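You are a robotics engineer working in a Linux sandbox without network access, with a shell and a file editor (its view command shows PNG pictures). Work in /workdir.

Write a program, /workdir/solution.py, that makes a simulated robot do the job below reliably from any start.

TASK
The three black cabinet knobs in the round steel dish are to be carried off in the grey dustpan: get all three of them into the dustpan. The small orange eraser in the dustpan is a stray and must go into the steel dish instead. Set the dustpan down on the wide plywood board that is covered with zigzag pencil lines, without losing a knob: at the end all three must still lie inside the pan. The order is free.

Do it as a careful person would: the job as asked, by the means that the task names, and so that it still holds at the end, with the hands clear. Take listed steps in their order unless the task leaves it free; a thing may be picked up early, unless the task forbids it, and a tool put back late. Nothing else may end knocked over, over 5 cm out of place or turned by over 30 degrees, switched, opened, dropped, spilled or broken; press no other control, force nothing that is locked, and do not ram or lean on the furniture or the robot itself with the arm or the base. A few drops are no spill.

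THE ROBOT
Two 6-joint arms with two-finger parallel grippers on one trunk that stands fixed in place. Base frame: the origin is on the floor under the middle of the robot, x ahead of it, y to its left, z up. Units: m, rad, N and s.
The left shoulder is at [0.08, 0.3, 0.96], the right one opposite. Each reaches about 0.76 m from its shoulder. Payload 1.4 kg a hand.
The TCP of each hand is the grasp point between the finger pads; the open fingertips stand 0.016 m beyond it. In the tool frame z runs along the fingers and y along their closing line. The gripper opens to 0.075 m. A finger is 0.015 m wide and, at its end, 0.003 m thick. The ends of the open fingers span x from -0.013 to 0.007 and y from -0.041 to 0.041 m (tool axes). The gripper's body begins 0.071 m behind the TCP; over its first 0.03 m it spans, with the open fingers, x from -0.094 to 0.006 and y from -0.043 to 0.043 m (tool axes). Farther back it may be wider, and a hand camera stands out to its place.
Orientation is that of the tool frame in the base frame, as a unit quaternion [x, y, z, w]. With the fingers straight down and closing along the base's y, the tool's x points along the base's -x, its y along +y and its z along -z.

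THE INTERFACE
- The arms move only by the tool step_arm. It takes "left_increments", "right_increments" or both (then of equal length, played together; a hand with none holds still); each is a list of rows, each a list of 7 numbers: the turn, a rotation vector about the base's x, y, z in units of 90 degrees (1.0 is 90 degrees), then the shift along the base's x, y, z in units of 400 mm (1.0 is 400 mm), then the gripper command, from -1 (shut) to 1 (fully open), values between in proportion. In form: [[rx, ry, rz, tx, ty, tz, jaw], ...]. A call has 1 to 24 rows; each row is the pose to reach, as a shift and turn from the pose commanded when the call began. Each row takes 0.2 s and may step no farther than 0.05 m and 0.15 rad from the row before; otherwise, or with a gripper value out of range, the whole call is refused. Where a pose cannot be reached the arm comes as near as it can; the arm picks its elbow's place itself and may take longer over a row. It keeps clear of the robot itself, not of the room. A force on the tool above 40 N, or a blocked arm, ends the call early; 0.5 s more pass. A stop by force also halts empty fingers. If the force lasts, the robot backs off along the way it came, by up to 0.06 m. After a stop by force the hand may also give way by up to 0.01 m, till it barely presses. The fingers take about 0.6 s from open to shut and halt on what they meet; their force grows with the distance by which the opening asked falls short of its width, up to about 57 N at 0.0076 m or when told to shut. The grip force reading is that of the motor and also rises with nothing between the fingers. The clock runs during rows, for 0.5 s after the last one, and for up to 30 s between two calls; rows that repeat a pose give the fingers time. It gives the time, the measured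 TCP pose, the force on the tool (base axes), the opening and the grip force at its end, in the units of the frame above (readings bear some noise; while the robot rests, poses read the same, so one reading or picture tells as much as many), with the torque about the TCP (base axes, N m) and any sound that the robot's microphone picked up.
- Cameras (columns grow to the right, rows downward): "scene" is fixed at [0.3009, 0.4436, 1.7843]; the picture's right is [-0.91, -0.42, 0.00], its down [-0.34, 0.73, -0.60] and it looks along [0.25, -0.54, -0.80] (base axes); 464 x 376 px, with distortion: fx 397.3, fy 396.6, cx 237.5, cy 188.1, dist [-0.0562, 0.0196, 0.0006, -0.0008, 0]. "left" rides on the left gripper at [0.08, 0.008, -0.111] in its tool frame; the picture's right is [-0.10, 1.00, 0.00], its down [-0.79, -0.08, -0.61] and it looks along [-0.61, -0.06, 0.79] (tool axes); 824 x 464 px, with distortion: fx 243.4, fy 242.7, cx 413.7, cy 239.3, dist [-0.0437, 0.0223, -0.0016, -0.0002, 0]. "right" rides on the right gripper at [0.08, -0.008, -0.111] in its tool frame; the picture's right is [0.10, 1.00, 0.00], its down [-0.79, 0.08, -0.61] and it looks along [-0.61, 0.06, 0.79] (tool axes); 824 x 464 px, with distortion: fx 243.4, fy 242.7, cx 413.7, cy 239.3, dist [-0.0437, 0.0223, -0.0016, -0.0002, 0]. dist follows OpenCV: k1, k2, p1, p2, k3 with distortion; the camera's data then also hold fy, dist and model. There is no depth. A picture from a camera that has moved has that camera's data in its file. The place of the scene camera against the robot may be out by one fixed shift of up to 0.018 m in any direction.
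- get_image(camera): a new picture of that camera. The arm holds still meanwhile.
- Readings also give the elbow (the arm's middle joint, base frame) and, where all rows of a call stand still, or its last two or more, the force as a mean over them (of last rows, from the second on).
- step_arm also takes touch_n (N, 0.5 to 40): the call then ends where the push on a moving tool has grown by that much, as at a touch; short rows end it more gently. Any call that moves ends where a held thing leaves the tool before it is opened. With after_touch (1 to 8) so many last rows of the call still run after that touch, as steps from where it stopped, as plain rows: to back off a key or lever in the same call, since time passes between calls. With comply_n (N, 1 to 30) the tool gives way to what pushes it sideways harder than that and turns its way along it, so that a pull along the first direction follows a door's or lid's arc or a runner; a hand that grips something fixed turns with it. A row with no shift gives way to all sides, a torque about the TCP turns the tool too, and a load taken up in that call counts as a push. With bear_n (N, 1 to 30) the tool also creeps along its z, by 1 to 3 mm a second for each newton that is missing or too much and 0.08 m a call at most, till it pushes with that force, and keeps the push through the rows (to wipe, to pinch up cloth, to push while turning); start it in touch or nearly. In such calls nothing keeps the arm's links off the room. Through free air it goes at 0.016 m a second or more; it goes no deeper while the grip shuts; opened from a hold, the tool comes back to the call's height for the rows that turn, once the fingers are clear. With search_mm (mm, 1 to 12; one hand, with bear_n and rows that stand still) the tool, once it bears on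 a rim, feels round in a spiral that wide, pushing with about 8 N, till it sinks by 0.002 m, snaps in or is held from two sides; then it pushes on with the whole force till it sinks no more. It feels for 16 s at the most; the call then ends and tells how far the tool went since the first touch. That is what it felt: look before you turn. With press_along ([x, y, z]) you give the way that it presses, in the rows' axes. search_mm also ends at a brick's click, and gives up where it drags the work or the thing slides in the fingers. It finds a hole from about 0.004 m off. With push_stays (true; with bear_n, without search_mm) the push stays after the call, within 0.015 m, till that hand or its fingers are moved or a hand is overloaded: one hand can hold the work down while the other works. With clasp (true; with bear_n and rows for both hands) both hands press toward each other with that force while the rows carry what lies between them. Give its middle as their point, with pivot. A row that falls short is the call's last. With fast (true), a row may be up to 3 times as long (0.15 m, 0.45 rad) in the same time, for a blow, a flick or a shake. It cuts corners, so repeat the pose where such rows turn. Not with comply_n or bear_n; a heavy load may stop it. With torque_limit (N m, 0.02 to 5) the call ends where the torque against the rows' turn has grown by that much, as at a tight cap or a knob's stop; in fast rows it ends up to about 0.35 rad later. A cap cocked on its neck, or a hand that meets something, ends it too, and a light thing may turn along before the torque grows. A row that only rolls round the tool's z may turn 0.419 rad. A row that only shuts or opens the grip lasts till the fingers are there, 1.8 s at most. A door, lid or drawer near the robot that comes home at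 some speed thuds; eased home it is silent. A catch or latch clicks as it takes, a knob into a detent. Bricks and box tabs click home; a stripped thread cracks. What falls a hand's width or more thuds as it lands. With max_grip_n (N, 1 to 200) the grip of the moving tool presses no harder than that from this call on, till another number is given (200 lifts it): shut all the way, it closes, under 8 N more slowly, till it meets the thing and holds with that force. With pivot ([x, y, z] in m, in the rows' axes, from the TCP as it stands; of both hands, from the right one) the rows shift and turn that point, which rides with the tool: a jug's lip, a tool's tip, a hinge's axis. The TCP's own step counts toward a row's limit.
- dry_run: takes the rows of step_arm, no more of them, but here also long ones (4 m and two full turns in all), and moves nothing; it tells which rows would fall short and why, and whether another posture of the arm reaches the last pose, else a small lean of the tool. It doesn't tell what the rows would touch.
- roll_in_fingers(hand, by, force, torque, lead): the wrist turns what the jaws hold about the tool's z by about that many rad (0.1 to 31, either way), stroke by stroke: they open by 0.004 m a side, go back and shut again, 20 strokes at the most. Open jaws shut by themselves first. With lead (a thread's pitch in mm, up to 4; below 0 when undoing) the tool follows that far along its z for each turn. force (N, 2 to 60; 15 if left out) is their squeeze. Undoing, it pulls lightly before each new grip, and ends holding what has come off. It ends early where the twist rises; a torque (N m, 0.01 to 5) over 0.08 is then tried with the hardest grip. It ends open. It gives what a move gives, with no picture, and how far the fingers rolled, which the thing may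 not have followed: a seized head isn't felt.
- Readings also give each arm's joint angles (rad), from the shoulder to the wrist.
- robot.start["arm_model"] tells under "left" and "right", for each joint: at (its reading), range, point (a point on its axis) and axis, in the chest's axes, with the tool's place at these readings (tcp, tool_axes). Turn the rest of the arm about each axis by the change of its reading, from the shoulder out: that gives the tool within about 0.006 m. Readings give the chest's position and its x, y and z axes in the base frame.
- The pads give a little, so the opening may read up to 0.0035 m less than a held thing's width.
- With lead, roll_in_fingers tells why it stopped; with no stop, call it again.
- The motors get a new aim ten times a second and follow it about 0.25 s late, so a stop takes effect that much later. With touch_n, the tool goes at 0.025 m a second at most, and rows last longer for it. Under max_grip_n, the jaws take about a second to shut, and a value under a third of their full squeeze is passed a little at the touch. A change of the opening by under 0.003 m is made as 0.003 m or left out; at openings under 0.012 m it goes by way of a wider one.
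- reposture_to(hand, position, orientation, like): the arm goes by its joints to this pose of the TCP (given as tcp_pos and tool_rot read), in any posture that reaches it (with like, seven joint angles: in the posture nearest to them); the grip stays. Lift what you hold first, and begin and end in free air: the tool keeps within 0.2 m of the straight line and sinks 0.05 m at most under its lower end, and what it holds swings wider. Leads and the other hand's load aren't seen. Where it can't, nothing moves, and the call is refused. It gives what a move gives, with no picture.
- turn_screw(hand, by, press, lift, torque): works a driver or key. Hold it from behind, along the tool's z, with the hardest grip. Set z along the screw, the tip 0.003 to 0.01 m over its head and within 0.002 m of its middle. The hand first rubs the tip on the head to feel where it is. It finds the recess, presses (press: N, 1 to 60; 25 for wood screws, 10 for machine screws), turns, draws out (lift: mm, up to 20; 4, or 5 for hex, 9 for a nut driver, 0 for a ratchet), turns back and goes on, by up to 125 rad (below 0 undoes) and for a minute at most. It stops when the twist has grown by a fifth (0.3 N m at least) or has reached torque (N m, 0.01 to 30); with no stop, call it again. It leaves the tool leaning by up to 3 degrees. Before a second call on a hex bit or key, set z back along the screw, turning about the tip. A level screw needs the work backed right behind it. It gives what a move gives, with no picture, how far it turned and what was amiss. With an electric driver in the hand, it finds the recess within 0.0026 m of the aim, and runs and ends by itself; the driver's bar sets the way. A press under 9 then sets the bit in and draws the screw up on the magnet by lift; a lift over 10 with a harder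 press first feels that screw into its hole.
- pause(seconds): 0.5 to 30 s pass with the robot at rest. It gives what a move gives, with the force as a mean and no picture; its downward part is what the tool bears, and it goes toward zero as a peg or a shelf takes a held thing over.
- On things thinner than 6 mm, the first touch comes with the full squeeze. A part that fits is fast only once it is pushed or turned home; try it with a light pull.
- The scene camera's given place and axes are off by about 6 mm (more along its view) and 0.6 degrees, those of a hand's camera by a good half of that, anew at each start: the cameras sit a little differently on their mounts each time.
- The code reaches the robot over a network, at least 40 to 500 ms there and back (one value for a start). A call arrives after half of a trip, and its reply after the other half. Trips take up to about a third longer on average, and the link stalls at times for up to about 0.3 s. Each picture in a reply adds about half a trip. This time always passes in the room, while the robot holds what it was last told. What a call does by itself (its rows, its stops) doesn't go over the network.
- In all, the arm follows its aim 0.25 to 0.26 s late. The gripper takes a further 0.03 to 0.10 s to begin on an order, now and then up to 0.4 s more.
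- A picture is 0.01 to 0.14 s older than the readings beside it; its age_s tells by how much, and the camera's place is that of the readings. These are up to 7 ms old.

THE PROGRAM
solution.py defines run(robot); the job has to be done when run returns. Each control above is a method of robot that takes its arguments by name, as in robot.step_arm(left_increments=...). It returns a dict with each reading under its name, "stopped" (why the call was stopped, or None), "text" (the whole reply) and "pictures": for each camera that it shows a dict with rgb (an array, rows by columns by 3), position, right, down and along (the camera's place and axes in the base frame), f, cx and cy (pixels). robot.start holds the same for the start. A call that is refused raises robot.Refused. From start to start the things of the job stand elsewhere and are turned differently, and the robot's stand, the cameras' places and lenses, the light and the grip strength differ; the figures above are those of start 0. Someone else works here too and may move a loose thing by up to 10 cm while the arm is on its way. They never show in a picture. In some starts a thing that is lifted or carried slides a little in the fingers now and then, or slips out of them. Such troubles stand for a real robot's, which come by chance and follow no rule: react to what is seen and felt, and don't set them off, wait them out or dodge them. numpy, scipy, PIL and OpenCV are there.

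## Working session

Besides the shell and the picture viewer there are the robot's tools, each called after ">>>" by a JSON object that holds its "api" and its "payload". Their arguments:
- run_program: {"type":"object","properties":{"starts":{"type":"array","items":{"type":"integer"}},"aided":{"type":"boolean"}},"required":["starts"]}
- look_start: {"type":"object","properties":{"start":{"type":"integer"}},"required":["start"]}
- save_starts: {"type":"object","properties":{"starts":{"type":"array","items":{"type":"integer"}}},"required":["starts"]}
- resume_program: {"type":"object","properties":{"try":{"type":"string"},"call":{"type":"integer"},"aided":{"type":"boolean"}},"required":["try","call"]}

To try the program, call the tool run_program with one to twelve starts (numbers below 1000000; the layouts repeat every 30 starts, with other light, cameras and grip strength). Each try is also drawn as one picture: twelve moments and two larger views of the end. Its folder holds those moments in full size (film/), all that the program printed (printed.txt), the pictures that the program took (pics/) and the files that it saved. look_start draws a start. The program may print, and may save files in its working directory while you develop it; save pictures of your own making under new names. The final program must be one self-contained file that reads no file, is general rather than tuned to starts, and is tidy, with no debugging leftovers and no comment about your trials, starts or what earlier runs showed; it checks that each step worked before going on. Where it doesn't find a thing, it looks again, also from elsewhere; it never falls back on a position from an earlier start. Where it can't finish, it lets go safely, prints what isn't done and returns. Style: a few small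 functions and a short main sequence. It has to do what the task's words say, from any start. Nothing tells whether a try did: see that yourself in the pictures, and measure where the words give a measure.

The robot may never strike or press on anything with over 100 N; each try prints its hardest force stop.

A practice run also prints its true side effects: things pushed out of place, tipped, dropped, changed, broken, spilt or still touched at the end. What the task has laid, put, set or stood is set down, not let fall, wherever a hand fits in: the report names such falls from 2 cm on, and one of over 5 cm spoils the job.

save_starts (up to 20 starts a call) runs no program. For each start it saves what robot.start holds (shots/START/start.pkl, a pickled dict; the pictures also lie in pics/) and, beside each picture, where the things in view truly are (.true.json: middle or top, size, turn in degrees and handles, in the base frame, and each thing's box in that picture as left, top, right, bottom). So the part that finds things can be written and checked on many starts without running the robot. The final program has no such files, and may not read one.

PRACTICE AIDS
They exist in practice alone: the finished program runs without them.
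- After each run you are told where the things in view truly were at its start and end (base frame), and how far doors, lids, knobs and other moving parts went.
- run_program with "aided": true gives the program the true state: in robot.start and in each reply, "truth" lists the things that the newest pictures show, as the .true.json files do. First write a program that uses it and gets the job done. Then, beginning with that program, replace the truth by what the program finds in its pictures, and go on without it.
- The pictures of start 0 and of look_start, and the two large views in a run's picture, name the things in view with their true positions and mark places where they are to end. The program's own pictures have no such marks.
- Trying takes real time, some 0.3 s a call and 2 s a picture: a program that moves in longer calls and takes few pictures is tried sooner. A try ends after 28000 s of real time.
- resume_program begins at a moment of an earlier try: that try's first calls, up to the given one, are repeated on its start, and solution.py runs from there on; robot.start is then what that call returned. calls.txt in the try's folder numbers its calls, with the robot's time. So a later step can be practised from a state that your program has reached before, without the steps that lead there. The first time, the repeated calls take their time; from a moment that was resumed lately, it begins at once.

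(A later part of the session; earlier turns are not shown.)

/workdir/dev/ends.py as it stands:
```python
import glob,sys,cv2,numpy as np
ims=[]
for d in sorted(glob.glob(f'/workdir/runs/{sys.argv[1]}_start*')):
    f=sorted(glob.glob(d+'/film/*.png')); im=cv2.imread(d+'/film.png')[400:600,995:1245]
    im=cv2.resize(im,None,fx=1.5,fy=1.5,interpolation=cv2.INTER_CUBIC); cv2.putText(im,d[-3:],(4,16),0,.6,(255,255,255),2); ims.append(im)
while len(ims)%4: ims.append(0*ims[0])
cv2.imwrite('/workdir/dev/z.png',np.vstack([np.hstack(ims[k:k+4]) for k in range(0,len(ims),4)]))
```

View /workdir/dev/z.png

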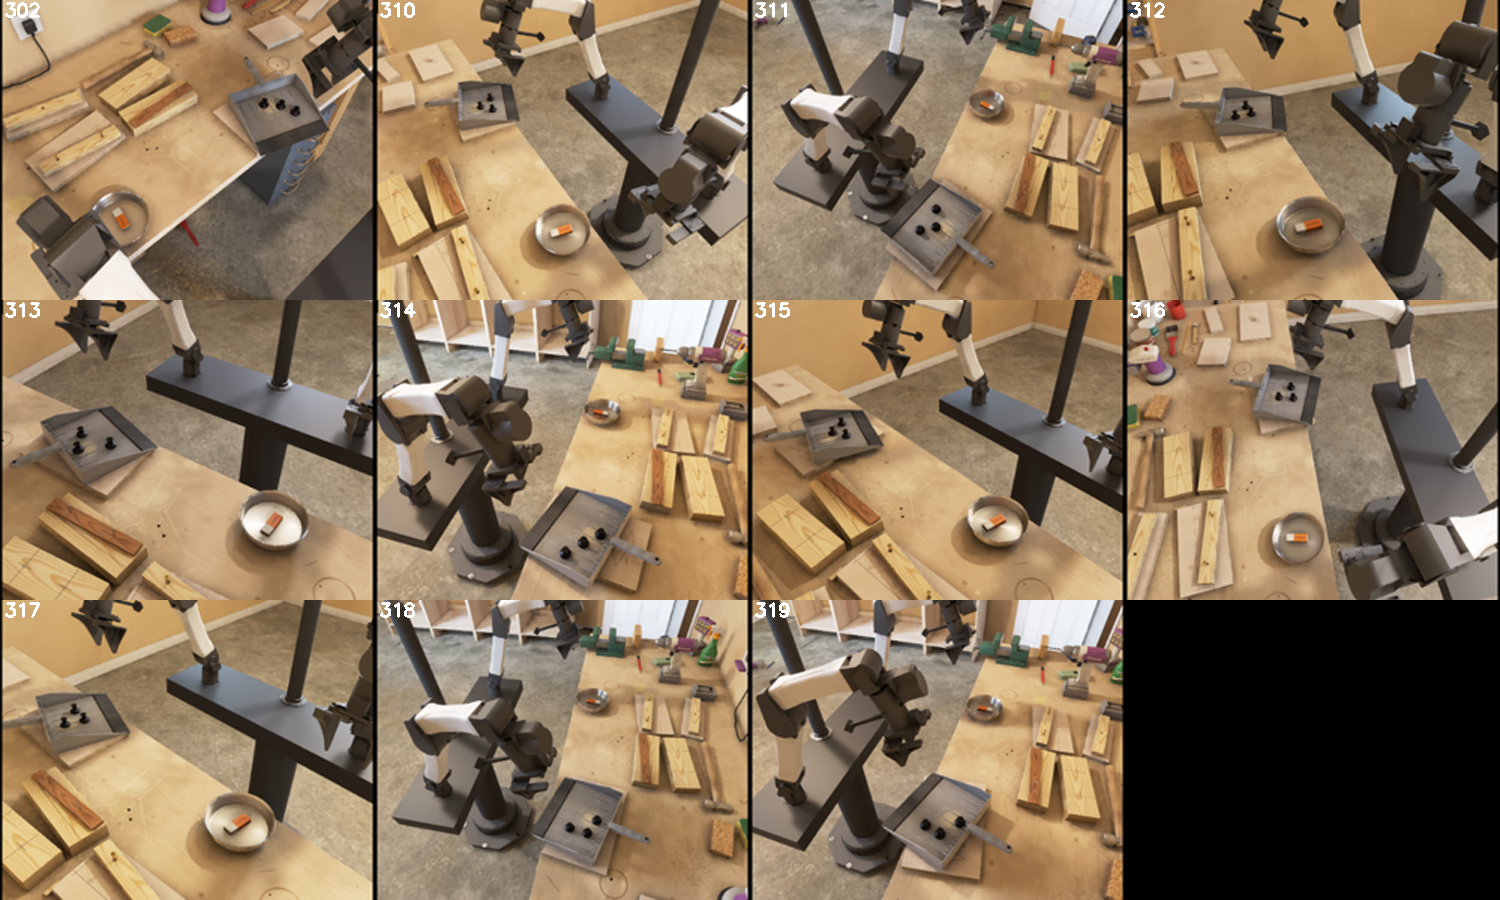

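>>> {"api": "run_program", "payload": {"starts": [320,321,322,323,324,325,326,327,328,329,330,331]}}

```text
start 320: the program ran to its end; ended at 188 s after 173 calls; force stops 0; side effects: none; picture: runs/037_start320/film.png
truly, at the start (base frame, m): cabinet knob middle [0.54, 0.265, 0.926], turned 0.0 degrees; dustpan middle [0.598, 0.03, 0.932], turned -180.0 degrees; cabinet knob middle [0.54, 0.215, 0.926], turned 0.0 degrees; eraser middle [0.6, 0.1, 0.909], turned 0.0 degrees; steel parts dish middle [0.565, 0.24, 0.921], turned 0.0 degrees; cabinet knob middle [0.59, 0.24, 0.926], turned 0.0 degrees; dustpan top [0.56, 0.03, 0.905], turned -180.0 degrees; penciled shelf panel middle [0.591, -0.326, 0.909], turned 74.0 degrees; second nail middle [0.798, -0.134, 0.958], slid to 0.0 (shut 0.0, open 0.026)
truly, at the end (base frame, m): cabinet knob middle [0.616, -0.322, 0.934], turned 3.0 degrees; dustpan middle [0.611, -0.339, 0.95], turned 163.0 degrees; cabinet knob middle [0.577, -0.368, 0.934], turned -92.0 degrees; eraser middle [0.572, 0.237, 0.92], turned -6.0 degrees; steel parts dish middle [0.565, 0.24, 0.921], turned 0.0 degrees; cabinet knob middle [0.521, -0.364, 0.935], turned -47.0 degrees; dustpan top [0.575, -0.328, 0.923], turned 163.0 degrees; penciled shelf panel middle [0.591, -0.326, 0.909], turned 74.0 degrees; vise jaw middle [0.526, 0.75, 0.961], slid to 0.05 (shut 0.0, open 0.08); first cleat screw middle [0.825, 0.273, 0.945], slid to 0.0 (shut 0.0, open 0.024)
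truly, parts that move: second nail slides from 0 (shut) to 26 (open) mm: 0 at the start, 0 to 0 on the way, 0 at the end; second cleat screw slides from 0 (shut) to 24 (open) mm: 0 at the start, 0 to 0 on the way, 0 at the end; first cleat screw slides from 0 (shut) to 24 (open) mm: 0 at the start, 0 to 0 on the way, 0 at the end; first nail slides from 0 (shut) to 26 (open) mm: 0 at the start, 0 to 0 on the way, 0 at the end; cordless drill chuck turns from 0 (shut) to 360 (open) degrees: 0 at the start, 0 to 0 on the way, 0 at the end; vise handle turns from 0 (shut) to 360 (open) degrees: -0 at the start, -0 to -0 on the way, -0 at the end; vise jaw slides from 0 (shut) to 80 (open) mm: 50 at the start, 50 to 50 on the way, 50 at the end

start 321: the program ran to its end; ended at 211 s after 177 calls; force stops 0; side effects: none; picture: runs/037_start321/film.png
truly, at the start (base frame, m): cabinet knob middle [0.59, 0.315, 0.926], turned 0.0 degrees; dustpan middle [0.648, 0.08, 0.932], turned -180.0 degrees; cabinet knob middle [0.59, 0.265, 0.926], turned 0.0 degrees; eraser middle [0.65, 0.15, 0.909], turned 0.0 degrees; steel parts dish middle [0.615, 0.29, 0.921], turned 0.0 degrees; cabinet knob middle [0.64, 0.29, 0.926], turned 0.0 degrees; dustpan top [0.61, 0.08, 0.905], turned -180.0 degrees; penciled shelf panel middle [0.669, -0.257, 0.909], turned -94.0 degrees
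truly, at the end (base frame, m): cabinet knob middle [0.599, -0.292, 0.935], turned -15.0 degrees; dustpan middle [0.691, -0.269, 0.95], turned 163.0 degrees; cabinet knob middle [0.648, -0.246, 0.934], turned -63.0 degrees; eraser middle [0.615, 0.289, 0.92], turned -1.0 degrees; steel parts dish middle [0.615, 0.29, 0.921], turned 0.0 degrees; cabinet knob middle [0.642, -0.193, 0.934], turned -34.0 degrees; dustpan top [0.655, -0.258, 0.923], turned 163.0 degrees; penciled shelf panel middle [0.669, -0.257, 0.909], turned -94.0 degrees
truly, parts that move: cordless drill chuck turns from 0 (shut) to 360 (open) degrees: 0 at the start, 0 to 0 on the way, 0 at the end; first cleat screw slides from 0 (shut) to 24 (open) mm: 0 at the start, 0 to 0 on the way, 0 at the end; first nail slides from 0 (shut) to 26 (open) mm: 0 at the start, 0 to 0 on the way, 0 at the end; second cleat screw slides from 0 (shut) to 24 (open) mm: 0 at the start, 0 to 0 on the way, 0 at the end; second nail slides from 0 (shut) to 26 (open) mm: 0 at the start, 0 to 0 on the way, 0 at the end; cordless drill trigger slides from 0 (shut) to 8 (open) mm: -0 at the start, -0 to -0 on the way, -0 at the end

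start 322: the program ran to its end; ended at 202 s after 184 calls; force stops 0; side effects: none; picture: runs/037_start322/film.png
truly, at the start (base frame, m): cabinet knob middle [0.54, 0.265, 0.926], turned 0.0 degrees; dustpan middle [0.598, 0.03, 0.932], turned -180.0 degrees; cabinet knob middle [0.54, 0.215, 0.926], turned 0.0 degrees; eraser middle [0.6, 0.1, 0.909], turned 0.0 degrees; steel parts dish middle [0.565, 0.24, 0.921], turned 0.0 degrees; cabinet knob middle [0.59, 0.24, 0.926], turned 0.0 degrees; dustpan top [0.56, 0.03, 0.905], turned -180.0 degrees; penciled shelf panel middle [0.635, -0.395, 0.909], turned -19.0 degrees; second nail middle [0.798, -0.134, 0.958], slid to 0.0 (shut 0.0, open 0.026)
truly, at the end (base frame, m): cabinet knob middle [0.646, -0.395, 0.934], turned -38.0 degrees; dustpan middle [0.658, -0.409, 0.95], turned 162.0 degrees; cabinet knob middle [0.607, -0.443, 0.934], turned -93.0 degrees; eraser middle [0.571, 0.238, 0.92], turned -7.0 degrees; steel parts dish middle [0.565, 0.24, 0.921], turned 0.0 degrees; cabinet knob middle [0.592, -0.386, 0.934], turned -41.0 degrees; dustpan top [0.622, -0.397, 0.923], turned 162.0 degrees; penciled shelf panel middle [0.635, -0.395, 0.909], turned -19.0 degrees; vise handle middle [0.417, 0.75, 0.946], turned to -0.0 degrees (shut 0.0, open 360.0); vise jaw middle [0.526, 0.75, 0.961], slid to 0.05 (shut 0.0, open 0.08)
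truly, parts that move: second nail slides from 0 (shut) to 26 (open) mm: 0 at the start, 0 to 0 on the way, 0 at the end; second cleat screw slides from 0 (shut) to 24 (open) mm: 0 at the start, 0 to 0 on the way, 0 at the end; first cleat screw slides from 0 (shut) to 24 (open) mm: 0 at the start, 0 to 0 on the way, 0 at the end; first nail slides from 0 (shut) to 26 (open) mm: 0 at the start, 0 to 0 on the way, 0 at the end; cordless drill chuck turns from 0 (shut) to 360 (open) degrees: 0 at the start, 0 to 0 on the way, 0 at the end; cordless drill trigger slides from 0 (shut) to 8 (open) mm: -0 at the start, -0 to -0 on the way, -0 at the end; vise handle turns from 0 (shut) to 360 (open) degrees: -0 at the start, -0 to -0 on the way, -0 at the end; vise jaw slides from 0 (shut) to 80 (open) mm: 50 at the start, 50 to 50 on the way, 50 at the end

start 323: the program ran to its end; ended at 173 s after 173 calls; force stops 0; side effects: none; picture: runs/037_start323/film.png
truly, at the start (base frame, m): cabinet knob middle [0.54, 0.265, 0.926], turned 0.0 degrees; dustpan middle [0.598, 0.03, 0.932], turned -180.0 degrees; cabinet knob middle [0.54, 0.215, 0.926], turned 0.0 degrees; eraser middle [0.6, 0.1, 0.909], turned 0.0 degrees; steel parts dish middle [0.565, 0.24, 0.921], turned 0.0 degrees; cabinet knob middle [0.59, 0.24, 0.926], turned 0.0 degrees; dustpan top [0.56, 0.03, 0.905], turned -180.0 degrees; penciled shelf panel middle [0.657, -0.358, 0.909], turned -13.0 degrees; second nail middle [0.798, -0.134, 0.958], slid to 0.0 (shut 0.0, open 0.026)
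truly, at the end (base frame, m): cabinet knob middle [0.621, -0.387, 0.934], turned -11.0 degrees; dustpan middle [0.676, -0.371, 0.95], turned 163.0 degrees; cabinet knob middle [0.667, -0.349, 0.934], turned -74.0 degrees; eraser middle [0.564, 0.24, 0.92], turned -6.0 degrees; steel parts dish middle [0.565, 0.24, 0.921], turned 0.0 degrees; cabinet knob middle [0.618, -0.335, 0.934], turned -38.0 degrees; dustpan top [0.64, -0.36, 0.923], turned 163.0 degrees; penciled shelf panel middle [0.657, -0.358, 0.909], turned -13.0 degrees; vise handle middle [0.417, 0.75, 0.946], turned to -0.0 degrees (shut 0.0, open 360.0); vise jaw middle [0.526, 0.75, 0.961], slid to 0.05 (shut 0.0, open 0.08)
truly, parts that move: second nail slides from 0 (shut) to 26 (open) mm: 0 at the start, 0 to 0 on the way, 0 at the end; second cleat screw slides from 0 (shut) to 24 (open) mm: 0 at the start, 0 to 0 on the way, 0 at the end; first cleat screw slides from 0 (shut) to 24 (open) mm: 0 at the start, 0 to 0 on the way, 0 at the end; first nail slides from 0 (shut) to 26 (open) mm: 0 at the start, 0 to 0 on the way, 0 at the end; cordless drill chuck turns from 0 (shut) to 360 (open) degrees: 0 at the start, 0 to 0 on the way, 0 at the end; cordless drill trigger slides from 0 (shut) to 8 (open) mm: -0 at the start, -0 to -0 on the way, -0 at the end; cordless drill direction switch slides from -4 (shut) to 4 (open) mm: 4 at the start, 4 to 4 on the way, 4 at the end; vise handle turns from 0 (shut) to 360 (open) degrees: -0 at the start, -0 to -0 on the way, -0 at the end

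start 324: the program ran to its end; ended at 189 s after 172 calls; force stops 0; side effects: none; picture: runs/037_start324/film.png
truly, at the start (base frame, m): cabinet knob middle [0.59, 0.315, 0.926], turned 0.0 degrees; dustpan middle [0.648, 0.08, 0.932], turned -180.0 degrees; cabinet knob middle [0.59, 0.265, 0.926], turned 0.0 degrees; eraser middle [0.65, 0.15, 0.909], turned 0.0 degrees; steel parts dish middle [0.615, 0.29, 0.921], turned 0.0 degrees; cabinet knob middle [0.64, 0.29, 0.926], turned 0.0 degrees; dustpan top [0.61, 0.08, 0.905], turned -180.0 degrees; penciled shelf panel middle [0.634, -0.328, 0.909], turned 75.0 degrees
truly, at the end (base frame, m): cabinet knob middle [0.572, -0.367, 0.934], turned -12.0 degrees; dustpan middle [0.654, -0.343, 0.95], turned 162.0 degrees; cabinet knob middle [0.622, -0.324, 0.934], turned -69.0 degrees; eraser middle [0.615, 0.286, 0.92], turned 1.0 degrees; steel parts dish middle [0.615, 0.29, 0.921], turned 0.0 degrees; cabinet knob middle [0.595, -0.285, 0.935], turned -36.0 degrees; dustpan top [0.618, -0.332, 0.923], turned 162.0 degrees; penciled shelf panel middle [0.634, -0.328, 0.909], turned 75.0 degrees
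truly, parts that move: cordless drill chuck turns from 0 (shut) to 360 (open) degrees: 0 at the start, 0 to 0 on the way, 0 at the end; first cleat screw slides from 0 (shut) to 24 (open) mm: 0 at the start, 0 to 0 on the way, 0 at the end; second cleat screw slides from 0 (shut) to 24 (open) mm: 0 at the start, 0 to 0 on the way, 0 at the end; first nail slides from 0 (shut) to 26 (open) mm: 0 at the start, 0 to 0 on the way, 0 at the end; second nail slides from 0 (shut) to 26 (open) mm: 0 at the start, 0 to 0 on the way, 0 at the end; cordless drill trigger slides from 0 (shut) to 8 (open) mm: -0 at the start, -0 to -0 on the way, -0 at the end

start 325: the program ran to its end; ended at 217 s after 199 calls; force stops 0; side effects: none; picture: runs/037_start325/film.png
truly, at the start (base frame, m): cabinet knob middle [0.54, 0.215, 0.926], turned 0.0 degrees; dustpan middle [0.598, -0.02, 0.932], turned -180.0 degrees; cabinet knob middle [0.54, 0.165, 0.926], turned 0.0 degrees; eraser middle [0.6, 0.05, 0.909], turned 0.0 degrees; steel parts dish middle [0.565, 0.19, 0.921], turned 0.0 degrees; cabinet knob middle [0.59, 0.19, 0.926], turned 0.0 degrees; dustpan top [0.56, -0.02, 0.905], turned -180.0 degrees; penciled shelf panel middle [0.567, -0.372, 0.909], turned -89.0 degrees; second nail middle [0.798, -0.184, 0.958], slid to 0.0 (shut 0.0, open 0.026); vise jaw middle [0.526, 0.7, 0.961], slid to 0.05 (shut 0.0, open 0.08); first cleat screw middle [0.825, 0.223, 0.945], slid to 0.0 (shut 0.0, open 0.024); trim strip middle [0.795, -0.124, 0.941], turned -87.0 degrees; cleat middle [0.819, 0.153, 0.927], turned -95.0 degrees; pine batten middle [0.807, -0.12, 0.919], turned -94.0 degrees
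truly, at the end (base frame, m): cabinet knob middle [0.506, -0.39, 0.935], turned -10.0 degrees; dustpan middle [0.587, -0.383, 0.95], turned 162.0 degrees; cabinet knob middle [0.555, -0.363, 0.934], turned -77.0 degrees; eraser middle [0.575, 0.187, 0.92], turned -13.0 degrees; steel parts dish middle [0.565, 0.19, 0.921], turned 0.0 degrees; cabinet knob middle [0.529, -0.325, 0.934], turned -38.0 degrees; dustpan top [0.551, -0.371, 0.923], turned 162.0 degrees; penciled shelf panel middle [0.567, -0.372, 0.909], turned -89.0 degrees; vise jaw middle [0.526, 0.7, 0.961], slid to 0.05 (shut 0.0, open 0.08); cordless drill chuck middle [0.848, 0.46, 1.102], turned to 0.0 degrees (shut 0.0, open 360.0); trim strip middle [0.795, -0.124, 0.941], turned -87.0 degrees
truly, parts that move: second nail slides from 0 (shut) to 26 (open) mm: 0 at the start, 0 to 0 on the way, 0 at the end; vise jaw slides from 0 (shut) to 80 (open) mm: 50 at the start, 50 to 50 on the way, 50 at the end; first cleat screw slides from 0 (shut) to 24 (open) mm: 0 at the start, 0 to 0 on the way, 0 at the end; second cleat screw slides from 0 (shut) to 24 (open) mm: 0 at the start, 0 to 0 on the way, 0 at the end; first nail slides from 0 (shut) to 26 (open) mm: 0 at the start, 0 to 0 on the way, 0 at the end; cordless drill chuck turns from 0 (shut) to 360 (open) degrees: 0 at the start, 0 to 0 on the way, 0 at the end; cordless drill trigger slides from 0 (shut) to 8 (open) mm: -0 at the start, -0 to -0 on the way, -0 at the end

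start 326: the program ran to its end; ended at 184 s after 181 calls; force stops 0; side effects: none; picture: runs/037_start326/film.png
truly, at the start (base frame, m): cabinet knob middle [0.54, 0.265, 0.926], turned 0.0 degrees; dustpan middle [0.598, 0.03, 0.932], turned -180.0 degrees; cabinet knob middle [0.54, 0.215, 0.926], turned 0.0 degrees; eraser middle [0.6, 0.1, 0.909], turned 0.0 degrees; steel parts dish middle [0.565, 0.24, 0.921], turned 0.0 degrees; cabinet knob middle [0.59, 0.24, 0.926], turned 0.0 degrees; dustpan top [0.56, 0.03, 0.905], turned -180.0 degrees; penciled shelf panel middle [0.57, -0.277, 0.909], turned 80.0 degrees; second nail middle [0.798, -0.134, 0.958], slid to 0.0 (shut 0.0, open 0.026)
truly, at the end (base frame, m): cabinet knob middle [0.55, -0.307, 0.934], turned -2.0 degrees; dustpan middle [0.592, -0.29, 0.95], turned 161.0 degrees; cabinet knob middle [0.592, -0.267, 0.934], turned -86.0 degrees; eraser middle [0.569, 0.236, 0.92], turned -7.0 degrees; steel parts dish middle [0.565, 0.24, 0.921], turned 0.0 degrees; cabinet knob middle [0.509, -0.336, 0.934], turned -47.0 degrees; dustpan top [0.556, -0.278, 0.923], turned 161.0 degrees; penciled shelf panel middle [0.57, -0.277, 0.909], turned 80.0 degrees; vise jaw middle [0.526, 0.75, 0.961], slid to 0.05 (shut 0.0, open 0.08); first cleat screw middle [0.825, 0.273, 0.945], slid to 0.0 (shut 0.0, open 0.024)
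truly, parts that move: second nail slides from 0 (shut) to 26 (open) mm: 0 at the start, 0 to 0 on the way, 0 at the end; second cleat screw slides from 0 (shut) to 24 (open) mm: 0 at the start, 0 to 0 on the way, 0 at the end; first cleat screw slides from 0 (shut) to 24 (open) mm: 0 at the start, 0 to 0 on the way, 0 at the end; first nail slides from 0 (shut) to 26 (open) mm: 0 at the start, 0 to 0 on the way, 0 at the end; cordless drill chuck turns from 0 (shut) to 360 (open) degrees: 0 at the start, 0 to 0 on the way, 0 at the end; cordless drill trigger slides from 0 (shut) to 8 (open) mm: -0 at the start, -0 to -0 on the way, -0 at the end; vise jaw slides from 0 (shut) to 80 (open) mm: 50 at the start, 50 to 50 on the way, 50 at the end

start 327: the program ran to its end; ended at 233 s after 175 calls; force stops 0; side effects: none; picture: runs/037_start327/film.png
truly, at the start (base frame, m): cabinet knob middle [0.54, 0.265, 0.926], turned 0.0 degrees; dustpan middle [0.598, 0.03, 0.932], turned -180.0 degrees; cabinet knob middle [0.54, 0.215, 0.926], turned 0.0 degrees; eraser middle [0.6, 0.1, 0.909], turned 0.0 degrees; steel parts dish middle [0.565, 0.24, 0.921], turned 0.0 degrees; cabinet knob middle [0.59, 0.24, 0.926], turned 0.0 degrees; dustpan top [0.56, 0.03, 0.905], turned -180.0 degrees; penciled shelf panel middle [0.634, -0.341, 0.909], turned 15.0 degrees; second nail middle [0.798, -0.134, 0.958], slid to 0.0 (shut 0.0, open 0.026)
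truly, at the end (base frame, m): cabinet knob middle [0.658, -0.344, 0.934], turned 2.0 degrees; dustpan middle [0.657, -0.353, 0.95], turned 162.0 degrees; cabinet knob middle [0.617, -0.391, 0.934], turned -84.0 degrees; eraser middle [0.571, 0.237, 0.92], turned -7.0 degrees; steel parts dish middle [0.565, 0.24, 0.921], turned 0.0 degrees; cabinet knob middle [0.604, -0.336, 0.934], turned -41.0 degrees; dustpan top [0.621, -0.342, 0.923], turned 162.0 degrees; penciled shelf panel middle [0.634, -0.341, 0.909], turned 15.0 degrees; vise handle middle [0.417, 0.75, 0.946], turned to -0.0 degrees (shut 0.0, open 360.0); vise jaw middle [0.526, 0.75, 0.961], slid to 0.05 (shut 0.0, open 0.08)
truly, parts that move: second nail slides from 0 (shut) to 26 (open) mm: 0 at the start, 0 to 0 on the way, 0 at the end; second cleat screw slides from 0 (shut) to 24 (open) mm: 0 at the start, 0 to 0 on the way, 0 at the end; first cleat screw slides from 0 (shut) to 24 (open) mm: 0 at the start, 0 to 0 on the way, 0 at the end; first nail slides from 0 (shut) to 26 (open) mm: 0 at the start, 0 to 0 on the way, 0 at the end; cordless drill chuck turns from 0 (shut) to 360 (open) degrees: 0 at the start, 0 to 0 on the way, 0 at the end; cordless drill trigger slides from 0 (shut) to 8 (open) mm: -0 at the start, -0 to -0 on the way, -0 at the end; vise handle turns from 0 (shut) to 360 (open) degrees: -0 at the start, -0 to -0 on the way, -0 at the end; vise jaw slides from 0 (shut) to 80 (open) mm: 50 at the start, 50 to 50 on the way, 50 at the end

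start 328: the program ran to its end; ended at 219 s after 215 calls; force stops 0; side effects: none; picture: runs/037_start328/film.png
truly, at the start (base frame, m): cabinet knob middle [0.54, 0.265, 0.926], turned 0.0 degrees; dustpan middle [0.598, 0.03, 0.932], turned -180.0 degrees; cabinet knob middle [0.54, 0.215, 0.926], turned 0.0 degrees; eraser middle [0.6, 0.1, 0.909], turned 0.0 degrees; steel parts dish middle [0.565, 0.24, 0.921], turned 0.0 degrees; cabinet knob middle [0.59, 0.24, 0.926], turned 0.0 degrees; dustpan top [0.56, 0.03, 0.905], turned -180.0 degrees; penciled shelf panel middle [0.654, -0.349, 0.909], turned 168.0 degrees; first cleat screw middle [0.825, 0.273, 0.945], slid to 0.0 (shut 0.0, open 0.024); cleat middle [0.819, 0.203, 0.927], turned -95.0 degrees; second nail middle [0.798, -0.134, 0.958], slid to 0.0 (shut 0.0, open 0.026)
truly, at the end (base frame, m): cabinet knob middle [0.61, -0.399, 0.934], turned -13.0 degrees; dustpan middle [0.678, -0.364, 0.95], turned 162.0 degrees; cabinet knob middle [0.691, -0.329, 0.934], turned -44.0 degrees; eraser middle [0.569, 0.258, 0.92], turned -5.0 degrees; steel parts dish middle [0.566, 0.239, 0.921], turned -2.0 degrees; cabinet knob middle [0.656, -0.355, 0.934], turned -63.0 degrees; dustpan top [0.642, -0.352, 0.923], turned 162.0 degrees; penciled shelf panel middle [0.654, -0.349, 0.909], turned 168.0 degrees; vise jaw middle [0.526, 0.75, 0.961], slid to 0.05 (shut 0.0, open 0.08)
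truly, parts that move: first cleat screw slides from 0 (shut) to 24 (open) mm: 0 at the start, 0 to 0 on the way, 0 at the end; second nail slides from 0 (shut) to 26 (open) mm: 0 at the start, 0 to 0 on the way, 0 at the end; second cleat screw slides from 0 (shut) to 24 (open) mm: 0 at the start, 0 to 0 on the way, 0 at the end; first nail slides from 0 (shut) to 26 (open) mm: 0 at the start, 0 to 0 on the way, 0 at the end; cordless drill chuck turns from 0 (shut) to 360 (open) degrees: 0 at the start, 0 to 0 on the way, 0 at the end; vise jaw slides from 0 (shut) to 80 (open) mm: 50 at the start, 50 to 50 on the way, 50 at the end
The knob slipped out of the fingers.

start 329: the program ran to its end; ended at 179 s after 170 calls; force stops 0; side effects: none; picture: runs/037_start329/film.png
truly, at the start (base frame, m): cabinet knob middle [0.54, 0.215, 0.926], turned 0.0 degrees; dustpan middle [0.598, -0.02, 0.932], turned -180.0 degrees; cabinet knob middle [0.54, 0.165, 0.926], turned 0.0 degrees; eraser middle [0.6, 0.05, 0.909], turned 0.0 degrees; steel parts dish middle [0.565, 0.19, 0.921], turned 0.0 degrees; cabinet knob middle [0.59, 0.19, 0.926], turned 0.0 degrees; dustpan top [0.56, -0.02, 0.905], turned -180.0 degrees; penciled shelf panel middle [0.637, -0.309, 0.909], turned -89.0 degrees; vise handle middle [0.417, 0.7, 0.946], turned to -0.0 degrees (shut 0.0, open 360.0); second nail middle [0.798, -0.184, 0.958], slid to 0.0 (shut 0.0, open 0.026); vise jaw middle [0.526, 0.7, 0.961], slid to 0.05 (shut 0.0, open 0.08); trim strip middle [0.795, -0.124, 0.941], turned -87.0 degrees; first cleat screw middle [0.825, 0.223, 0.945], slid to 0.0 (shut 0.0, open 0.024); pine batten middle [0.807, -0.12, 0.919], turned -94.0 degrees
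truly, at the end (base frame, m): cabinet knob middle [0.628, -0.284, 0.934], turned -5.0 degrees; dustpan middle [0.66, -0.323, 0.95], turned 162.0 degrees; cabinet knob middle [0.591, -0.322, 0.934], turned -80.0 degrees; eraser middle [0.569, 0.186, 0.92], turned -12.0 degrees; steel parts dish middle [0.565, 0.19, 0.921], turned 0.0 degrees; cabinet knob middle [0.607, -0.246, 0.935], turned -37.0 degrees; dustpan top [0.624, -0.311, 0.923], turned 162.0 degrees; penciled shelf panel middle [0.637, -0.309, 0.909], turned -89.0 degrees; vise handle middle [0.417, 0.7, 0.946], turned to -0.0 degrees (shut 0.0, open 360.0); vise jaw middle [0.526, 0.7, 0.961], slid to 0.05 (shut 0.0, open 0.08); trim strip middle [0.795, -0.124, 0.941], turned -87.0 degrees; cordless drill chuck middle [0.848, 0.46, 1.102], turned to 0.0 degrees (shut 0.0, open 360.0)
truly, parts that move: vise handle turns from 0 (shut) to 360 (open) degrees: -0 at the start, -0 to -0 on the way, -0 at the end; second nail slides from 0 (shut) to 26 (open) mm: 0 at the start, 0 to 0 on the way, 0 at the end; vise jaw slides from 0 (shut) to 80 (open) mm: 50 at the start, 50 to 50 on the way, 50 at the end; first cleat screw slides from 0 (shut) to 24 (open) mm: 0 at the start, 0 to 0 on the way, 0 at the end; second cleat screw slides from 0 (shut) to 24 (open) mm: 0 at the start, 0 to 0 on the way, 0 at the end; first nail slides from 0 (shut) to 26 (open) mm: 0 at the start, 0 to 0 on the way, 0 at the end; cordless drill chuck turns from 0 (shut) to 360 (open) degrees: 0 at the start, 0 to 0 on the way, 0 at the end; cordless drill trigger slides from 0 (shut) to 8 (open) mm: -0 at the start, -0 to -0 on the way, -0 at the end

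start 330: the program ran to its end; ended at 186 s after 168 calls; force stops 0; side effects: none; picture: runs/037_start330/film.png
truly, at the start (base frame, m): cabinet knob middle [0.54, 0.265, 0.926], turned 0.0 degrees; dustpan middle [0.598, 0.03, 0.932], turned -180.0 degrees; cabinet knob middle [0.54, 0.215, 0.926], turned 0.0 degrees; eraser middle [0.6, 0.1, 0.909], turned 0.0 degrees; steel parts dish middle [0.565, 0.24, 0.921], turned 0.0 degrees; cabinet knob middle [0.59, 0.24, 0.926], turned 0.0 degrees; dustpan top [0.56, 0.03, 0.905], turned -180.0 degrees; penciled shelf panel middle [0.598, -0.389, 0.909], turned -70.0 degrees; second nail middle [0.798, -0.134, 0.958], slid to 0.0 (shut 0.0, open 0.026)
truly, at the end (base frame, m): cabinet knob middle [0.607, -0.378, 0.934], turned -3.0 degrees; dustpan middle [0.616, -0.401, 0.95], turned 163.0 degrees; cabinet knob middle [0.57, -0.43, 0.934], turned -81.0 degrees; eraser middle [0.569, 0.237, 0.92], turned -6.0 degrees; steel parts dish middle [0.565, 0.24, 0.921], turned 0.0 degrees; cabinet knob middle [0.553, -0.38, 0.934], turned -40.0 degrees; dustpan top [0.58, -0.39, 0.923], turned 163.0 degrees; penciled shelf panel middle [0.598, -0.389, 0.909], turned -70.0 degrees; vise handle middle [0.417, 0.75, 0.946], turned to -0.0 degrees (shut 0.0, open 360.0); vise jaw middle [0.526, 0.75, 0.961], slid to 0.05 (shut 0.0, open 0.08)
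truly, parts that move: second nail slides from 0 (shut) to 26 (open) mm: 0 at the start, 0 to 0 on the way, 0 at the end; second cleat screw slides from 0 (shut) to 24 (open) mm: 0 at the start, 0 to 0 on the way, 0 at the end; first cleat screw slides from 0 (shut) to 24 (open) mm: 0 at the start, 0 to 0 on the way, 0 at the end; first nail slides from 0 (shut) to 26 (open) mm: 0 at the start, 0 to 0 on the way, 0 at the end; cordless drill chuck turns from 0 (shut) to 360 (open) degrees: 0 at the start, 0 to 0 on the way, 0 at the end; cordless drill trigger slides from 0 (shut) to 8 (open) mm: -0 at the start, -0 to -0 on the way, -0 at the end; vise handle turns from 0 (shut) to 360 (open) degrees: -0 at the start, -0 to -0 on the way, -0 at the end; vise jaw slides from 0 (shut) to 80 (open) mm: 50 at the start, 50 to 50 on the way, 50 at the end

start 331: the program ran to its end; ended at 170 s after 159 calls; force stops 0; side effects: none; picture: runs/037_start331/film.png
truly, at the start (base frame, m): cabinet knob middle [0.54, 0.215, 0.926], turned 0.0 degrees; dustpan middle [0.598, -0.02, 0.932], turned -180.0 degrees; cabinet knob middle [0.54, 0.165, 0.926], turned 0.0 degrees; eraser middle [0.6, 0.05, 0.909], turned 0.0 degrees; steel parts dish middle [0.565, 0.19, 0.921], turned 0.0 degrees; cabinet knob middle [0.59, 0.19, 0.926], turned 0.0 degrees; dustpan top [0.56, -0.02, 0.905], turned -180.0 degrees; penciled shelf panel middle [0.583, -0.418, 0.909], turned 95.0 degrees; second nail middle [0.798, -0.184, 0.958], slid to 0.0 (shut 0.0, open 0.026); vise jaw middle [0.526, 0.7, 0.961], slid to 0.05 (shut 0.0, open 0.08); trim strip middle [0.795, -0.124, 0.941], turned -87.0 degrees; first cleat screw middle [0.825, 0.223, 0.945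], slid to 0.0 (shut 0.0, open 0.024); pine batten middle [0.807, -0.12, 0.919], turned -94.0 degrees; cleat middle [0.819, 0.153, 0.927], turned -95.0 degrees
truly, at the end (base frame, m): cabinet knob middle [0.593, -0.406, 0.934], turned -5.0 degrees; dustpan middle [0.604, -0.429, 0.95], turned 163.0 degrees; cabinet knob middle [0.542, -0.446, 0.934], turned -88.0 degrees; eraser middle [0.573, 0.185, 0.92], turned -13.0 degrees; steel parts dish middle [0.565, 0.19, 0.921], turned 0.0 degrees; cabinet knob middle [0.549, -0.381, 0.934], turned -38.0 degrees; dustpan top [0.568, -0.418, 0.923], turned 163.0 degrees; penciled shelf panel middle [0.583, -0.418, 0.909], turned 95.0 degrees; vise jaw middle [0.526, 0.7, 0.961], slid to 0.05 (shut 0.0, open 0.08); cordless drill chuck middle [0.848, 0.46, 1.102], turned to 0.0 degrees (shut 0.0, open 360.0)
truly, parts that move: second nail slides from 0 (shut) to 26 (open) mm: 0 at the start, 0 to 0 on the way, 0 at the end; vise jaw slides from 0 (shut) to 80 (open) mm: 50 at the start, 50 to 50 on the way, 50 at the end; first cleat screw slides from 0 (shut) to 24 (open) mm: 0 at the start, 0 to 0 on the way, 0 at the end; second cleat screw slides from 0 (shut) to 24 (open) mm: 0 at the start, 0 to 0 on the way, 0 at the end; first nail slides from 0 (shut) to 26 (open) mm: 0 at the start, 0 to 0 on the way, 0 at the end; cordless drill chuck turns from 0 (shut) to 360 (open) degrees: 0 at the start, 0 to 0 on the way, 0 at the end; cordless drill trigger slides from 0 (shut) to 8 (open) mm: -0 at the start, -0 to -0 on the way, -0 at the end
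```

```bash
cd /workdir; for d in runs/037_start*; do echo "$d: $(cat $d/printed.txt | wc -c) $(head -c 200 $d/printed.txt)"; done; cd dev && python3 ends.py 037; cd ..; cmp solution.py dev/final_v13.py && echo same; grep -nE "open\(|truth|pickle|imwrite|print\(" solution.py; sed -n 311,520p solution.py
```

```text
runs/037_start320: 0 
runs/037_start321: 0 
runs/037_start322: 0 
runs/037_start323: 0 
runs/037_start324: 0 
runs/037_start325: 0 
runs/037_start326: 0 
runs/037_start327: 0 
runs/037_start328: 37 The knob slipped out of the fingers.
runs/037_start329: 0 
runs/037_start330: 0 
runs/037_start331: 0 
same
629:            print('The', self.load.name, 'slipped out of the fingers.')
1037:        print('Not done:', reason)

def fit(view, outlines, prior, cov, reaches, guess):
    """Adjusts the camera's error (row 0) and the poses (further rows) until the outlines lie on edges.

    Returns the new rows, their covariance and, for each outline, the share of it that found an edge.
    """
    state, stiffness = guess.copy(), np.linalg.inv(cov)
    for reach in reaches:
        view.aim(state[0])
        found = {k: view.edges(placed(outline, state[k]), reach) for k, outline in outlines.items()}
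        for _ in range(3):
            view.aim(state[0])
            info, pull, quality = stiffness.copy(), stiffness @ (prior - state).ravel(), {}
            for k, (edge, normal, weight, seen, span) in found.items():
                points = at(state[k], outlines[k][:, 0])
                uv = view.project(points)
                miss = ((edge - uv) * normal).sum(1)
                slope = ((view.project(points + 1e-4 * np.eye(3)[:, None]) - uv) * normal).sum(2).T / 1e-4
                rows = np.zeros((len(uv), *state.shape))
                rows[:, 0] = -np.c_[slope, np.cross(points - view.eye, slope)]
                rows[:, k] = np.c_[slope, np.cross(points - state[k, :3], slope)]
                rows = rows.reshape(len(uv), -1)
                trust = weight / (1 + (2.5 * miss / span) ** 2) ** 2 / 4
                info += rows.T @ (rows * trust[:, None])
                pull += rows.T @ (trust * miss)
                quality[k] = (weight * (abs(miss) < 0.7 * span)).sum() / max(1, seen.sum())
            state += np.linalg.solve(info, pull).reshape(state.shape)
    view.aim(state[0])
    return state, np.linalg.inv(info), quality


def peaks(places, scores, count, turn=0.0):
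    """The indices of the best places that lie well apart."""
    best, scores = [], scores.copy()
    for _ in range(count):
        best.append(scores.argmax())
        gap = (places - places[best[-1]])[:, :4] * [1, 1, 0, turn]
        scores[np.linalg.norm(gap, axis=1) < 0.024] = -9
    return best


class Tracker:
    """A Kalman filter over one hand camera's error, the poses of pan, dish and board, and the error's mean."""

    def __init__(self):
        self.state = np.zeros((5, 6))
        self.cov = np.diag(np.tile([.005, .005, .005, .05, .05, .05], 5) ** 2)
        self.known, self.seen, self.lost = set(), set(), set()
        self.last = np.full(6, 9.0)
        self.pan_lifted = self.pan_held = False

    def __getitem__(self, name):
        return self.state[ROW[name]]

    def loosened(self, name, pose, shift):
        """State and covariance with one thing started afresh near a pose."""
        state, cov, rows = self.state.copy(), self.cov.copy(), slice(6 * ROW[name], 6 * ROW[name] + 6)
        height, tilt = (.012, .04) if name == 'pan' and self.pan_lifted else (1e-4, 1e-4)
        state[ROW[name]], cov[rows], cov[:, rows] = pose, 0, 0
        cov[rows, rows] = np.diag(np.square([shift, shift, height, tilt, tilt, 6 * shift]))
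        return state, cov

    def unsettle(self, shift):
        """Allows for pan, dish and board having been pushed by about this much."""
        self.cov = self.cov + np.diag(np.r_[[0] * 6, [shift, shift, 0, 0, 0, 5 * shift] * 3, [0] * 6] ** 2)

    def in_sight(self, view, name, pose):
        """The points of a thing's outline that the picture should show."""
        outline = placed(OUTLINES[name], pose)
        seen = view.trace(outline)[2]
        if name == 'board' and 'pan' in self.known:
            rays = view.eye + np.linspace(0.1, 1, 19)[:, None, None] * (outline[:, 0] - view.eye)
            seen &= ~(abs(local(self['pan'], rays) - [-.025, 0, .022]) < [.112, .126, .028]).all(2).any(0)
        return OUTLINES[name][seen]

    def drift(self, view):
        """The farther the hand has moved, the more the camera's error falls back to scatter about its mean."""
        now = np.r_[view.picture['position'], 0.6 * view.picture['along']]
        kept, self.last = 0.98 * np.exp(-np.linalg.norm(now - self.last) / 0.3), now
        change = np.eye(30)
        change[:6, :6], change[:6, 24:] = kept * np.eye(6), (1 - kept) * np.eye(6)
        scatter = np.sqrt(1 - kept ** 2) * np.array([.004, .004, .004, .02, .02, .02])
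        self.state = (change @ self.state.ravel()).reshape(5, 6)
        self.cov = change @ self.cov @ change.T + np.diag(np.r_[scatter, [0] * 24] ** 2)
        self.unsettle(0.001)
        view.aim(self.state[0])

    def best_fit(self, view, outlines):
        """Fits from one random guess after another, until the best result is a good one."""
        best, top = None, -1
        for k, guess in enumerate(RANDOM.multivariate_normal(self.state.ravel(), self.cov, 60).reshape(-1, 5, 6)):
            result = fit(view, outlines, self.state, self.cov, REACHES[2 * (k % 2):], guess if k > 1 else self.state)
            score = sum(quality * len(outlines[row]) for row, quality in result[2].items())
            best, top = (result, score) if score > top else (best, top)
            if k >= 9 and min(best[2].values()) > 0.85:
                break
        return best

    def follow(self, view):
        """Takes in a new picture; things in sight are then `seen` where they were, `lost` or in doubt."""
        self.drift(view)
        names = sorted(self.known - ({'pan'} if self.pan_held else set()))
        outlines = {name: self.in_sight(view, name, self[name]) for name in names}
        self.seen, self.lost = {name for name in names if len(outlines[name]) >= 14}, set()
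        while self.seen:
            state, cov, quality = self.best_fit(view, {ROW[name]: outlines[name] for name in sorted(self.seen)})
            worst = min(sorted(self.seen), key=lambda name: quality[ROW[name]])
            if quality[ROW[worst]] > 0.77:
                self.state, self.cov = state, cov
                break
            self.seen.remove(worst)
            if quality[ROW[worst]] < 0.66:
                self.lost.add(worst)
        view.aim(self.state[0])

    def candidates(self, view, name):
        """Rough (camera error, pose) pairs for a thing from all over the bench."""
        places = grid(np.arange(.42, .84, .012), view.eye[1] + np.arange(-.42, .42, .012), [BENCH], YAWS[name])
        if name == 'pan':
            places[:, 2] += FLOOR['board'] * self.holds('board', places)
        tilts = [0] if self.known else [-.07, 0, .07]
        for error in self.state[0] + grid([0], [0], [0], tilts, tilts, [0]):
            view.aim(error)
            for k in peaks(places, view.likeness(name, places), 8 if self.known else 2, 0.1):
                for jitter in range(3 if name == 'board' else 1):
                    x, y, z, yaw = places[k] + RANDOM.normal(0, [.006, .006, 0, .05]) * jitter
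                    yield error, np.array([x, y, z, 0, 0, yaw])

    def search(self, view, name):
        """Looks for a thing anew and takes the best fit if it is a good one."""
        best, top, row = None, 1.15, ROW[name]
        for error, pose in self.candidates(view, name):
            state, cov = self.loosened(name, pose, 0.05)
            view.aim(error)
            outline = self.in_sight(view, name, pose)
            share = len(outline) / len(OUTLINES[name])
            if share < 0.25:
                continue
            state, cov, quality = fit(view, {row: outline}, state, cov, REACHES, np.r_[[error], state[1:]])
            merit = quality[row] + view.likeness(name, state[None, row, [0, 1, 2, 5]])[0] / 2 + share / 5
            if quality[row] > LEAST_FIT[name] and merit > top:
                best, top = (state, cov), merit
        if best:
            self.state, self.cov = best
            self.known.add(name)
            self.seen.add(name)
        view.aim(self.state[0])

    def holds(self, name, points):
        """Whether points lie over the floor of pan or dish, or over the board."""
        x, y, _ = local(self[name], points).T
        inside = {'pan': (abs(x + .005) < .085) & (abs(y) < .119), 'dish': np.hypot(x, y) < .06,
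                  'board': (abs(x) < .15) & (abs(y) < .1)}
        return inside[name] & (name in self.known)

    def ground(self, places):
        height = np.full(len(places), BENCH)
        for name, floor in FLOOR.items():
            over = self.holds(name, places)
            height[over] = at(self[name], local(self[name], places[over]) * [1, 1, 0] + floor * UP)[:, 2]
        return height

    def walls(self):
        """The walls of pan and dish as narrow panels."""
        for name in self.known & set(WALLS):
            top, foot = (at(self[name], WALLS[name][0] * factor) for factor in (1, WALLS[name][1]))
            yield from np.stack([top, np.roll(top, 1, 0), np.roll(foot, 1, 0), foot], 1)

    def places(self, view, name, centre, reach):
        """Places about a centre, clear of walls, where a spot of a part's colour shows; each in every posture."""
        spots = grid(*(centre[k] + np.arange(-reach[k], reach[k], 0.002) for k in (0, 1)), [BENCH], [0])
        spots[:, 2] = self.ground(spots)
        borne = (spots[:, 0] > FRONT) | self.holds('pan', spots)
        spots = spots[np.argsort(-view.likeness(name, spots) * borne)[:max(300, len(spots) // 50)], :3]
        spots = spots[cdist(spots[:, :2], np.array([*self.walls()])[:, 3, :2]).min(1) > 0.0115]
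        return np.c_[np.repeat(spots, len(POSTURES[name]), 0), np.tile(POSTURES[name], (len(spots), 1))]

    def parts(self, view, name, centre, reach):
        """The knobs, or the eraser, that the picture shows; each one found hides what lies behind it."""
        kind, step, shape, least = MARKS[name]
        view.screen(self.walls())
        places, found = self.places(view, name, centre, reach), []
        pairs = shape(places, view.eye)
        while len(places) and len(found) < COUNT[name]:
            scores = view.votes(kind, step, *pairs, unseen=0.45) - 0.08 * (places[:, 4] > 0)
            k = scores.argmax()
            if scores[k] < least:
                break
            near = (abs(places - places[k]) < [.008, .008, .002, .6, .1]).all(1)
            found.append(Part(name, np.average(places, 0, near * (scores - scores[k] + 0.08).clip(0)), scores[k]))
            view.hide(pairs[0][k])
        return found

    def rests_in(self, part, *names):
        return any(self.holds(name, part.place) for name in names)

    def at_home(self, part):
        return self.rests_in(part, HOME[part.name])

    def at_lip(self, part):
        return self.rests_in(part, 'pan') and local(self['pan'], part.place)[0] < -0.062

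    def refind(self, view, part):
        """A part's exact place, or None if it is no longer about where it was."""
        slack = 0.014 if self.seen else 0.03
        found = self.parts(view, part.name, part.place, (slack + 0.006, slack + 0.006))
        return next((new for new in found if np.hypot(*(new.place - part.place)[:2]) < slack), None)


# ---------------------------------------------------------------- moving
```

```bash
cd /workdir; sed -n 520,715p solution.py
```

```text
# ---------------------------------------------------------------- moving

def turned(yaw, tilt):
    """The tool's orientation with the fingers down, leaning forward by tilt in the direction yaw."""
    return Rot.from_euler('ZY', [yaw, np.pi - tilt])


def yaw_and_tilt(turn):
    x, y, z = turn.apply(UP)
    return np.arctan2(y, x), np.arccos(-z)


class Arm:
    """One arm, steered by where its fingertips truly are."""

    def __init__(self, robot, hand):
        self.robot, self.hand, self.reply = robot, hand, robot.start
        self.shoulder = np.array([0.06, 0.3 if hand == 'left' else -0.3])
        self.tracker, self.lookouts = Tracker(), LOOKOUTS[hand]
        self.opening, self.load = OPEN, None
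        tcp, turn = self.reading()
        self.camera = turn.inv().apply(robot.start['pictures'][hand]['position'] - tcp)
        self.finger_shift = np.zeros(3)

    @property
    def width(self):
        return self.reply[self.hand + '_grip_width']

    def reading(self):
        return np.array(self.reply[self.hand + '_tcp_pos']), Rot.from_quat(self.reply[self.hand + '_tool_rot'])

    def pose(self):
        (tcp, read), error = self.reading(), self.tracker.state[0]
        turn = rotation(error) * read
        return tcp + read.apply(self.camera) + error[:3] + turn.apply(TIP + self.finger_shift - self.camera), turn

    def reading_for(self, tip, turn):
        error = self.tracker.state[0]
        read = rotation(error).inv() * turn
        return tip - turn.apply(TIP + self.finger_shift - self.camera) - error[:3] - read.apply(self.camera), read

    def heading(self, point):
        return np.arctan2(*(point[:2] - self.shoulder)[::-1])

    def stretch(self, tip, turn):
        """The distance from shoulder to wrist at a pose."""
        tcp, read = self.reading_for(tip, turn)
        wrist, axis = tcp - read.apply([.0438, 0, .1664]), read.apply(UP)
        out = wrist[:2] - self.shoulder
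        link = np.array([axis[:2] @ out / np.linalg.norm(out), axis[2]])
        return np.linalg.norm([np.linalg.norm(out) - .02, wrist[2] - .96] - .074 * link / np.linalg.norm(link))

    def lean(self, stops, least, most=0.77, reach=REACH):
        """The orientation for the first (tip, yaw), tilted just enough to reach them all."""
        for tilt in np.linspace(least, max(least, most), 16):
            if all(self.stretch(tip, turned(yaw, tilt)) < reach for tip, yaw in stops):
                break
        return turned(stops[0][1], tilt)

    def step(self, offsets, row=0.03, **options):
        """Sends one call that passes through the offsets; False if it was stopped."""
        path = [STILL]
        for offset in offsets:
            n = np.ceil(max(np.linalg.norm(offset - path[-1], axis=1) / [0.1, row])).clip(1, 24)
            path += list(np.linspace(path[-1], offset, int(n) + 1)[1:])
        rows = [np.r_[spin / (np.pi / 2), shift / 0.4, 2 * self.opening / OPEN - 1].tolist() for spin, shift in path]
        self.reply = self.robot.step_arm(**{self.hand + '_increments': rows[1:]}, **options)
        return not self.reply['stopped']

    def offset(self, tip, turn):
        """The spin and shift from where the tool stands to a pose."""
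        (tcp, read), (now, facing) = self.reading_for(np.array(tip), turn), self.reading()
        return np.array([(read * facing.inv()).as_rotvec(), tcp - now])

    def move(self, tip, turn, row=0.03):
        return self.step([self.offset(tip, turn)], row)

    def travel(self, tip, turn, row=0.03):
        """A move that keeps any small surplus of height, since the arm sags after a downward correction."""
        surplus = self.pose()[0][2] - tip[2]
        return self.move(tip + UP * (surplus if 0 < surplus < 0.03 else 0), turn, row)

    def rise(self, height, turn=None, row=0.02):
        tip, now = self.pose()
        tip[2], (yaw, tilt) = height, yaw_and_tilt(now)
        turn = self.lean([(tip, yaw)], tilt, 0.9, REACH + 0.005) if turn is None else turn
        for _ in range(5):
            if self.pose()[0][2] > height - 0.005 or not self.move(tip, turn, row):
                break

    def lower(self, tip, turn, beyond=0.0, give=0.012):
        """Goes down in ever shorter steps until the tip is there or borne; returns how far above it ended."""
        allowed, lost = 0.045, 0
        for _ in range(25):
            gap = self.pose()[0][2] - tip[2]
            down = np.clip(0.65 * gap, 0.004, 0.03)
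            if gap < 0.0015 - beyond or lost > allowed or not self.move(tip + UP * (gap - down), turn, 0.012):
                break
            sunk = gap + tip[2] - self.pose()[0][2]
            allowed, lost = (give, 0) if sunk > 0.3 * down else (allowed, lost + down - sunk)
        return self.pose()[0][2] - tip[2]

    def grip(self, opening, force=200):
        self.opening = opening
        self.step([STILL], max_grip_n=force)
        return self.width

    def holding(self):
        if self.load and self.width < (0.001 if self.load.name == 'pan' else 0.006):
            print('The', self.load.name, 'slipped out of the fingers.')
            self.load = None
        return self.load is not None

    def release(self):
        self.grip(min(OPEN, max(0.034, self.width + 0.015)))
        self.load = None

    def go_to_lookout(self, number=0):
        x, y, z, yaw = self.lookouts[number]
        self.rise(self.clearance())
        self.opening = OPEN
        self.move((x, y, z), turned(yaw, 0.42))

    def clearance(self):
        """A height at which the hand and its load pass over the rims of pan and dish."""
        return max(BENCH, self.tracker['pan'][2]) + 0.072

    def picture(self):
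        return View(self.robot.get_image(camera=self.hand)['pictures'][self.hand])

    def look(self):
        view, (tcp, read) = self.picture(), self.reading()
        for side in (1, -1):
            view.hide(tcp + read.apply(finger(self.width, side)[:, 0] + self.finger_shift))
        if self.load and self.load.name != 'pan':
            view.hide(tcp + read.apply(TIP + self.finger_shift + grid([-.026, .026], [-.018, .018], [-.02, .024])))
        self.tracker.follow(view)
        return view

    def find_fingers(self):
        """Fits the fingers' outline to a picture from many guesses; returns the best (quality, shift)."""
        view, (tcp, read) = self.picture(), self.reading()
        prior = np.array([np.zeros(6), [*tcp, 0, 0, 0]])
        cov = np.diag(np.square([1e-5] * 6 + [.004] * 3 + [1e-5] * 3))
        outlines, results = {1: fingers(self.width) @ read.as_matrix().T}, []
        for guess in grid(*[[-.008, 0, .008]] * 3):
            first = np.array([np.zeros(6), [*tcp + read.apply(guess), 0, 0, 0]])
            state, _, quality = fit(view, outlines, prior, cov, [.008, .005, .003, .002, .001, .001], first)
            results.append((quality[1], tuple(read.inv().apply(state[1, :3] - tcp))))
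        return max(results)

    def start(self):
        """Lifts the hand over the bench and measures where the camera sees its fingers."""
        tip, turn = self.pose()
        self.move((min(tip[0], 0.38), tip[1], BENCH + 0.085), turn)
        for number in range(len(self.lookouts)):
            self.go_to_lookout(number)
            quality, shift = self.find_fingers()
            if quality > 0.8:
                self.finger_shift = np.array(shift)
                return
        raise Unfinished(f'nothing is moved, since the {self.hand} camera does not show its fingers clearly')


# ---------------------------------------------------------------- the job

def nearby(part, others):
    """How many of the other sightings are of the same kind and at about the same place."""
    return sum(other.name == part.name and np.hypot(*(part.place - other.place)[:2]) < 0.02 for other in others)


def without(parts, part):
    return [other for other in parts if other is not part]


def merged(parts, counts):
    """The best sightings, one for each thing and no more of a kind than there are."""
    kept = []
    for part in sorted(parts, key=lambda part: -part.score):
        if sum(other.name == part.name for other in kept) < counts[part.name] and not nearby(part, kept):
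            kept.append(part)
    return kept


def survey(arm, things, counts):
    """Looks from one lookout after another until the things and the counted parts are found."""
    tracker, parts, found = arm.tracker, [], set()
    tracker.unsettle(0.01)
    for number in range(len(arm.lookouts)):
        arm.go_to_lookout(number)
        view = arm.look()
        for name in things:
            if name not in tracker.seen and name not in found:
                tracker.search(view, name)
        found |= tracker.seen
        if tracker.seen and found >= set(things):
```

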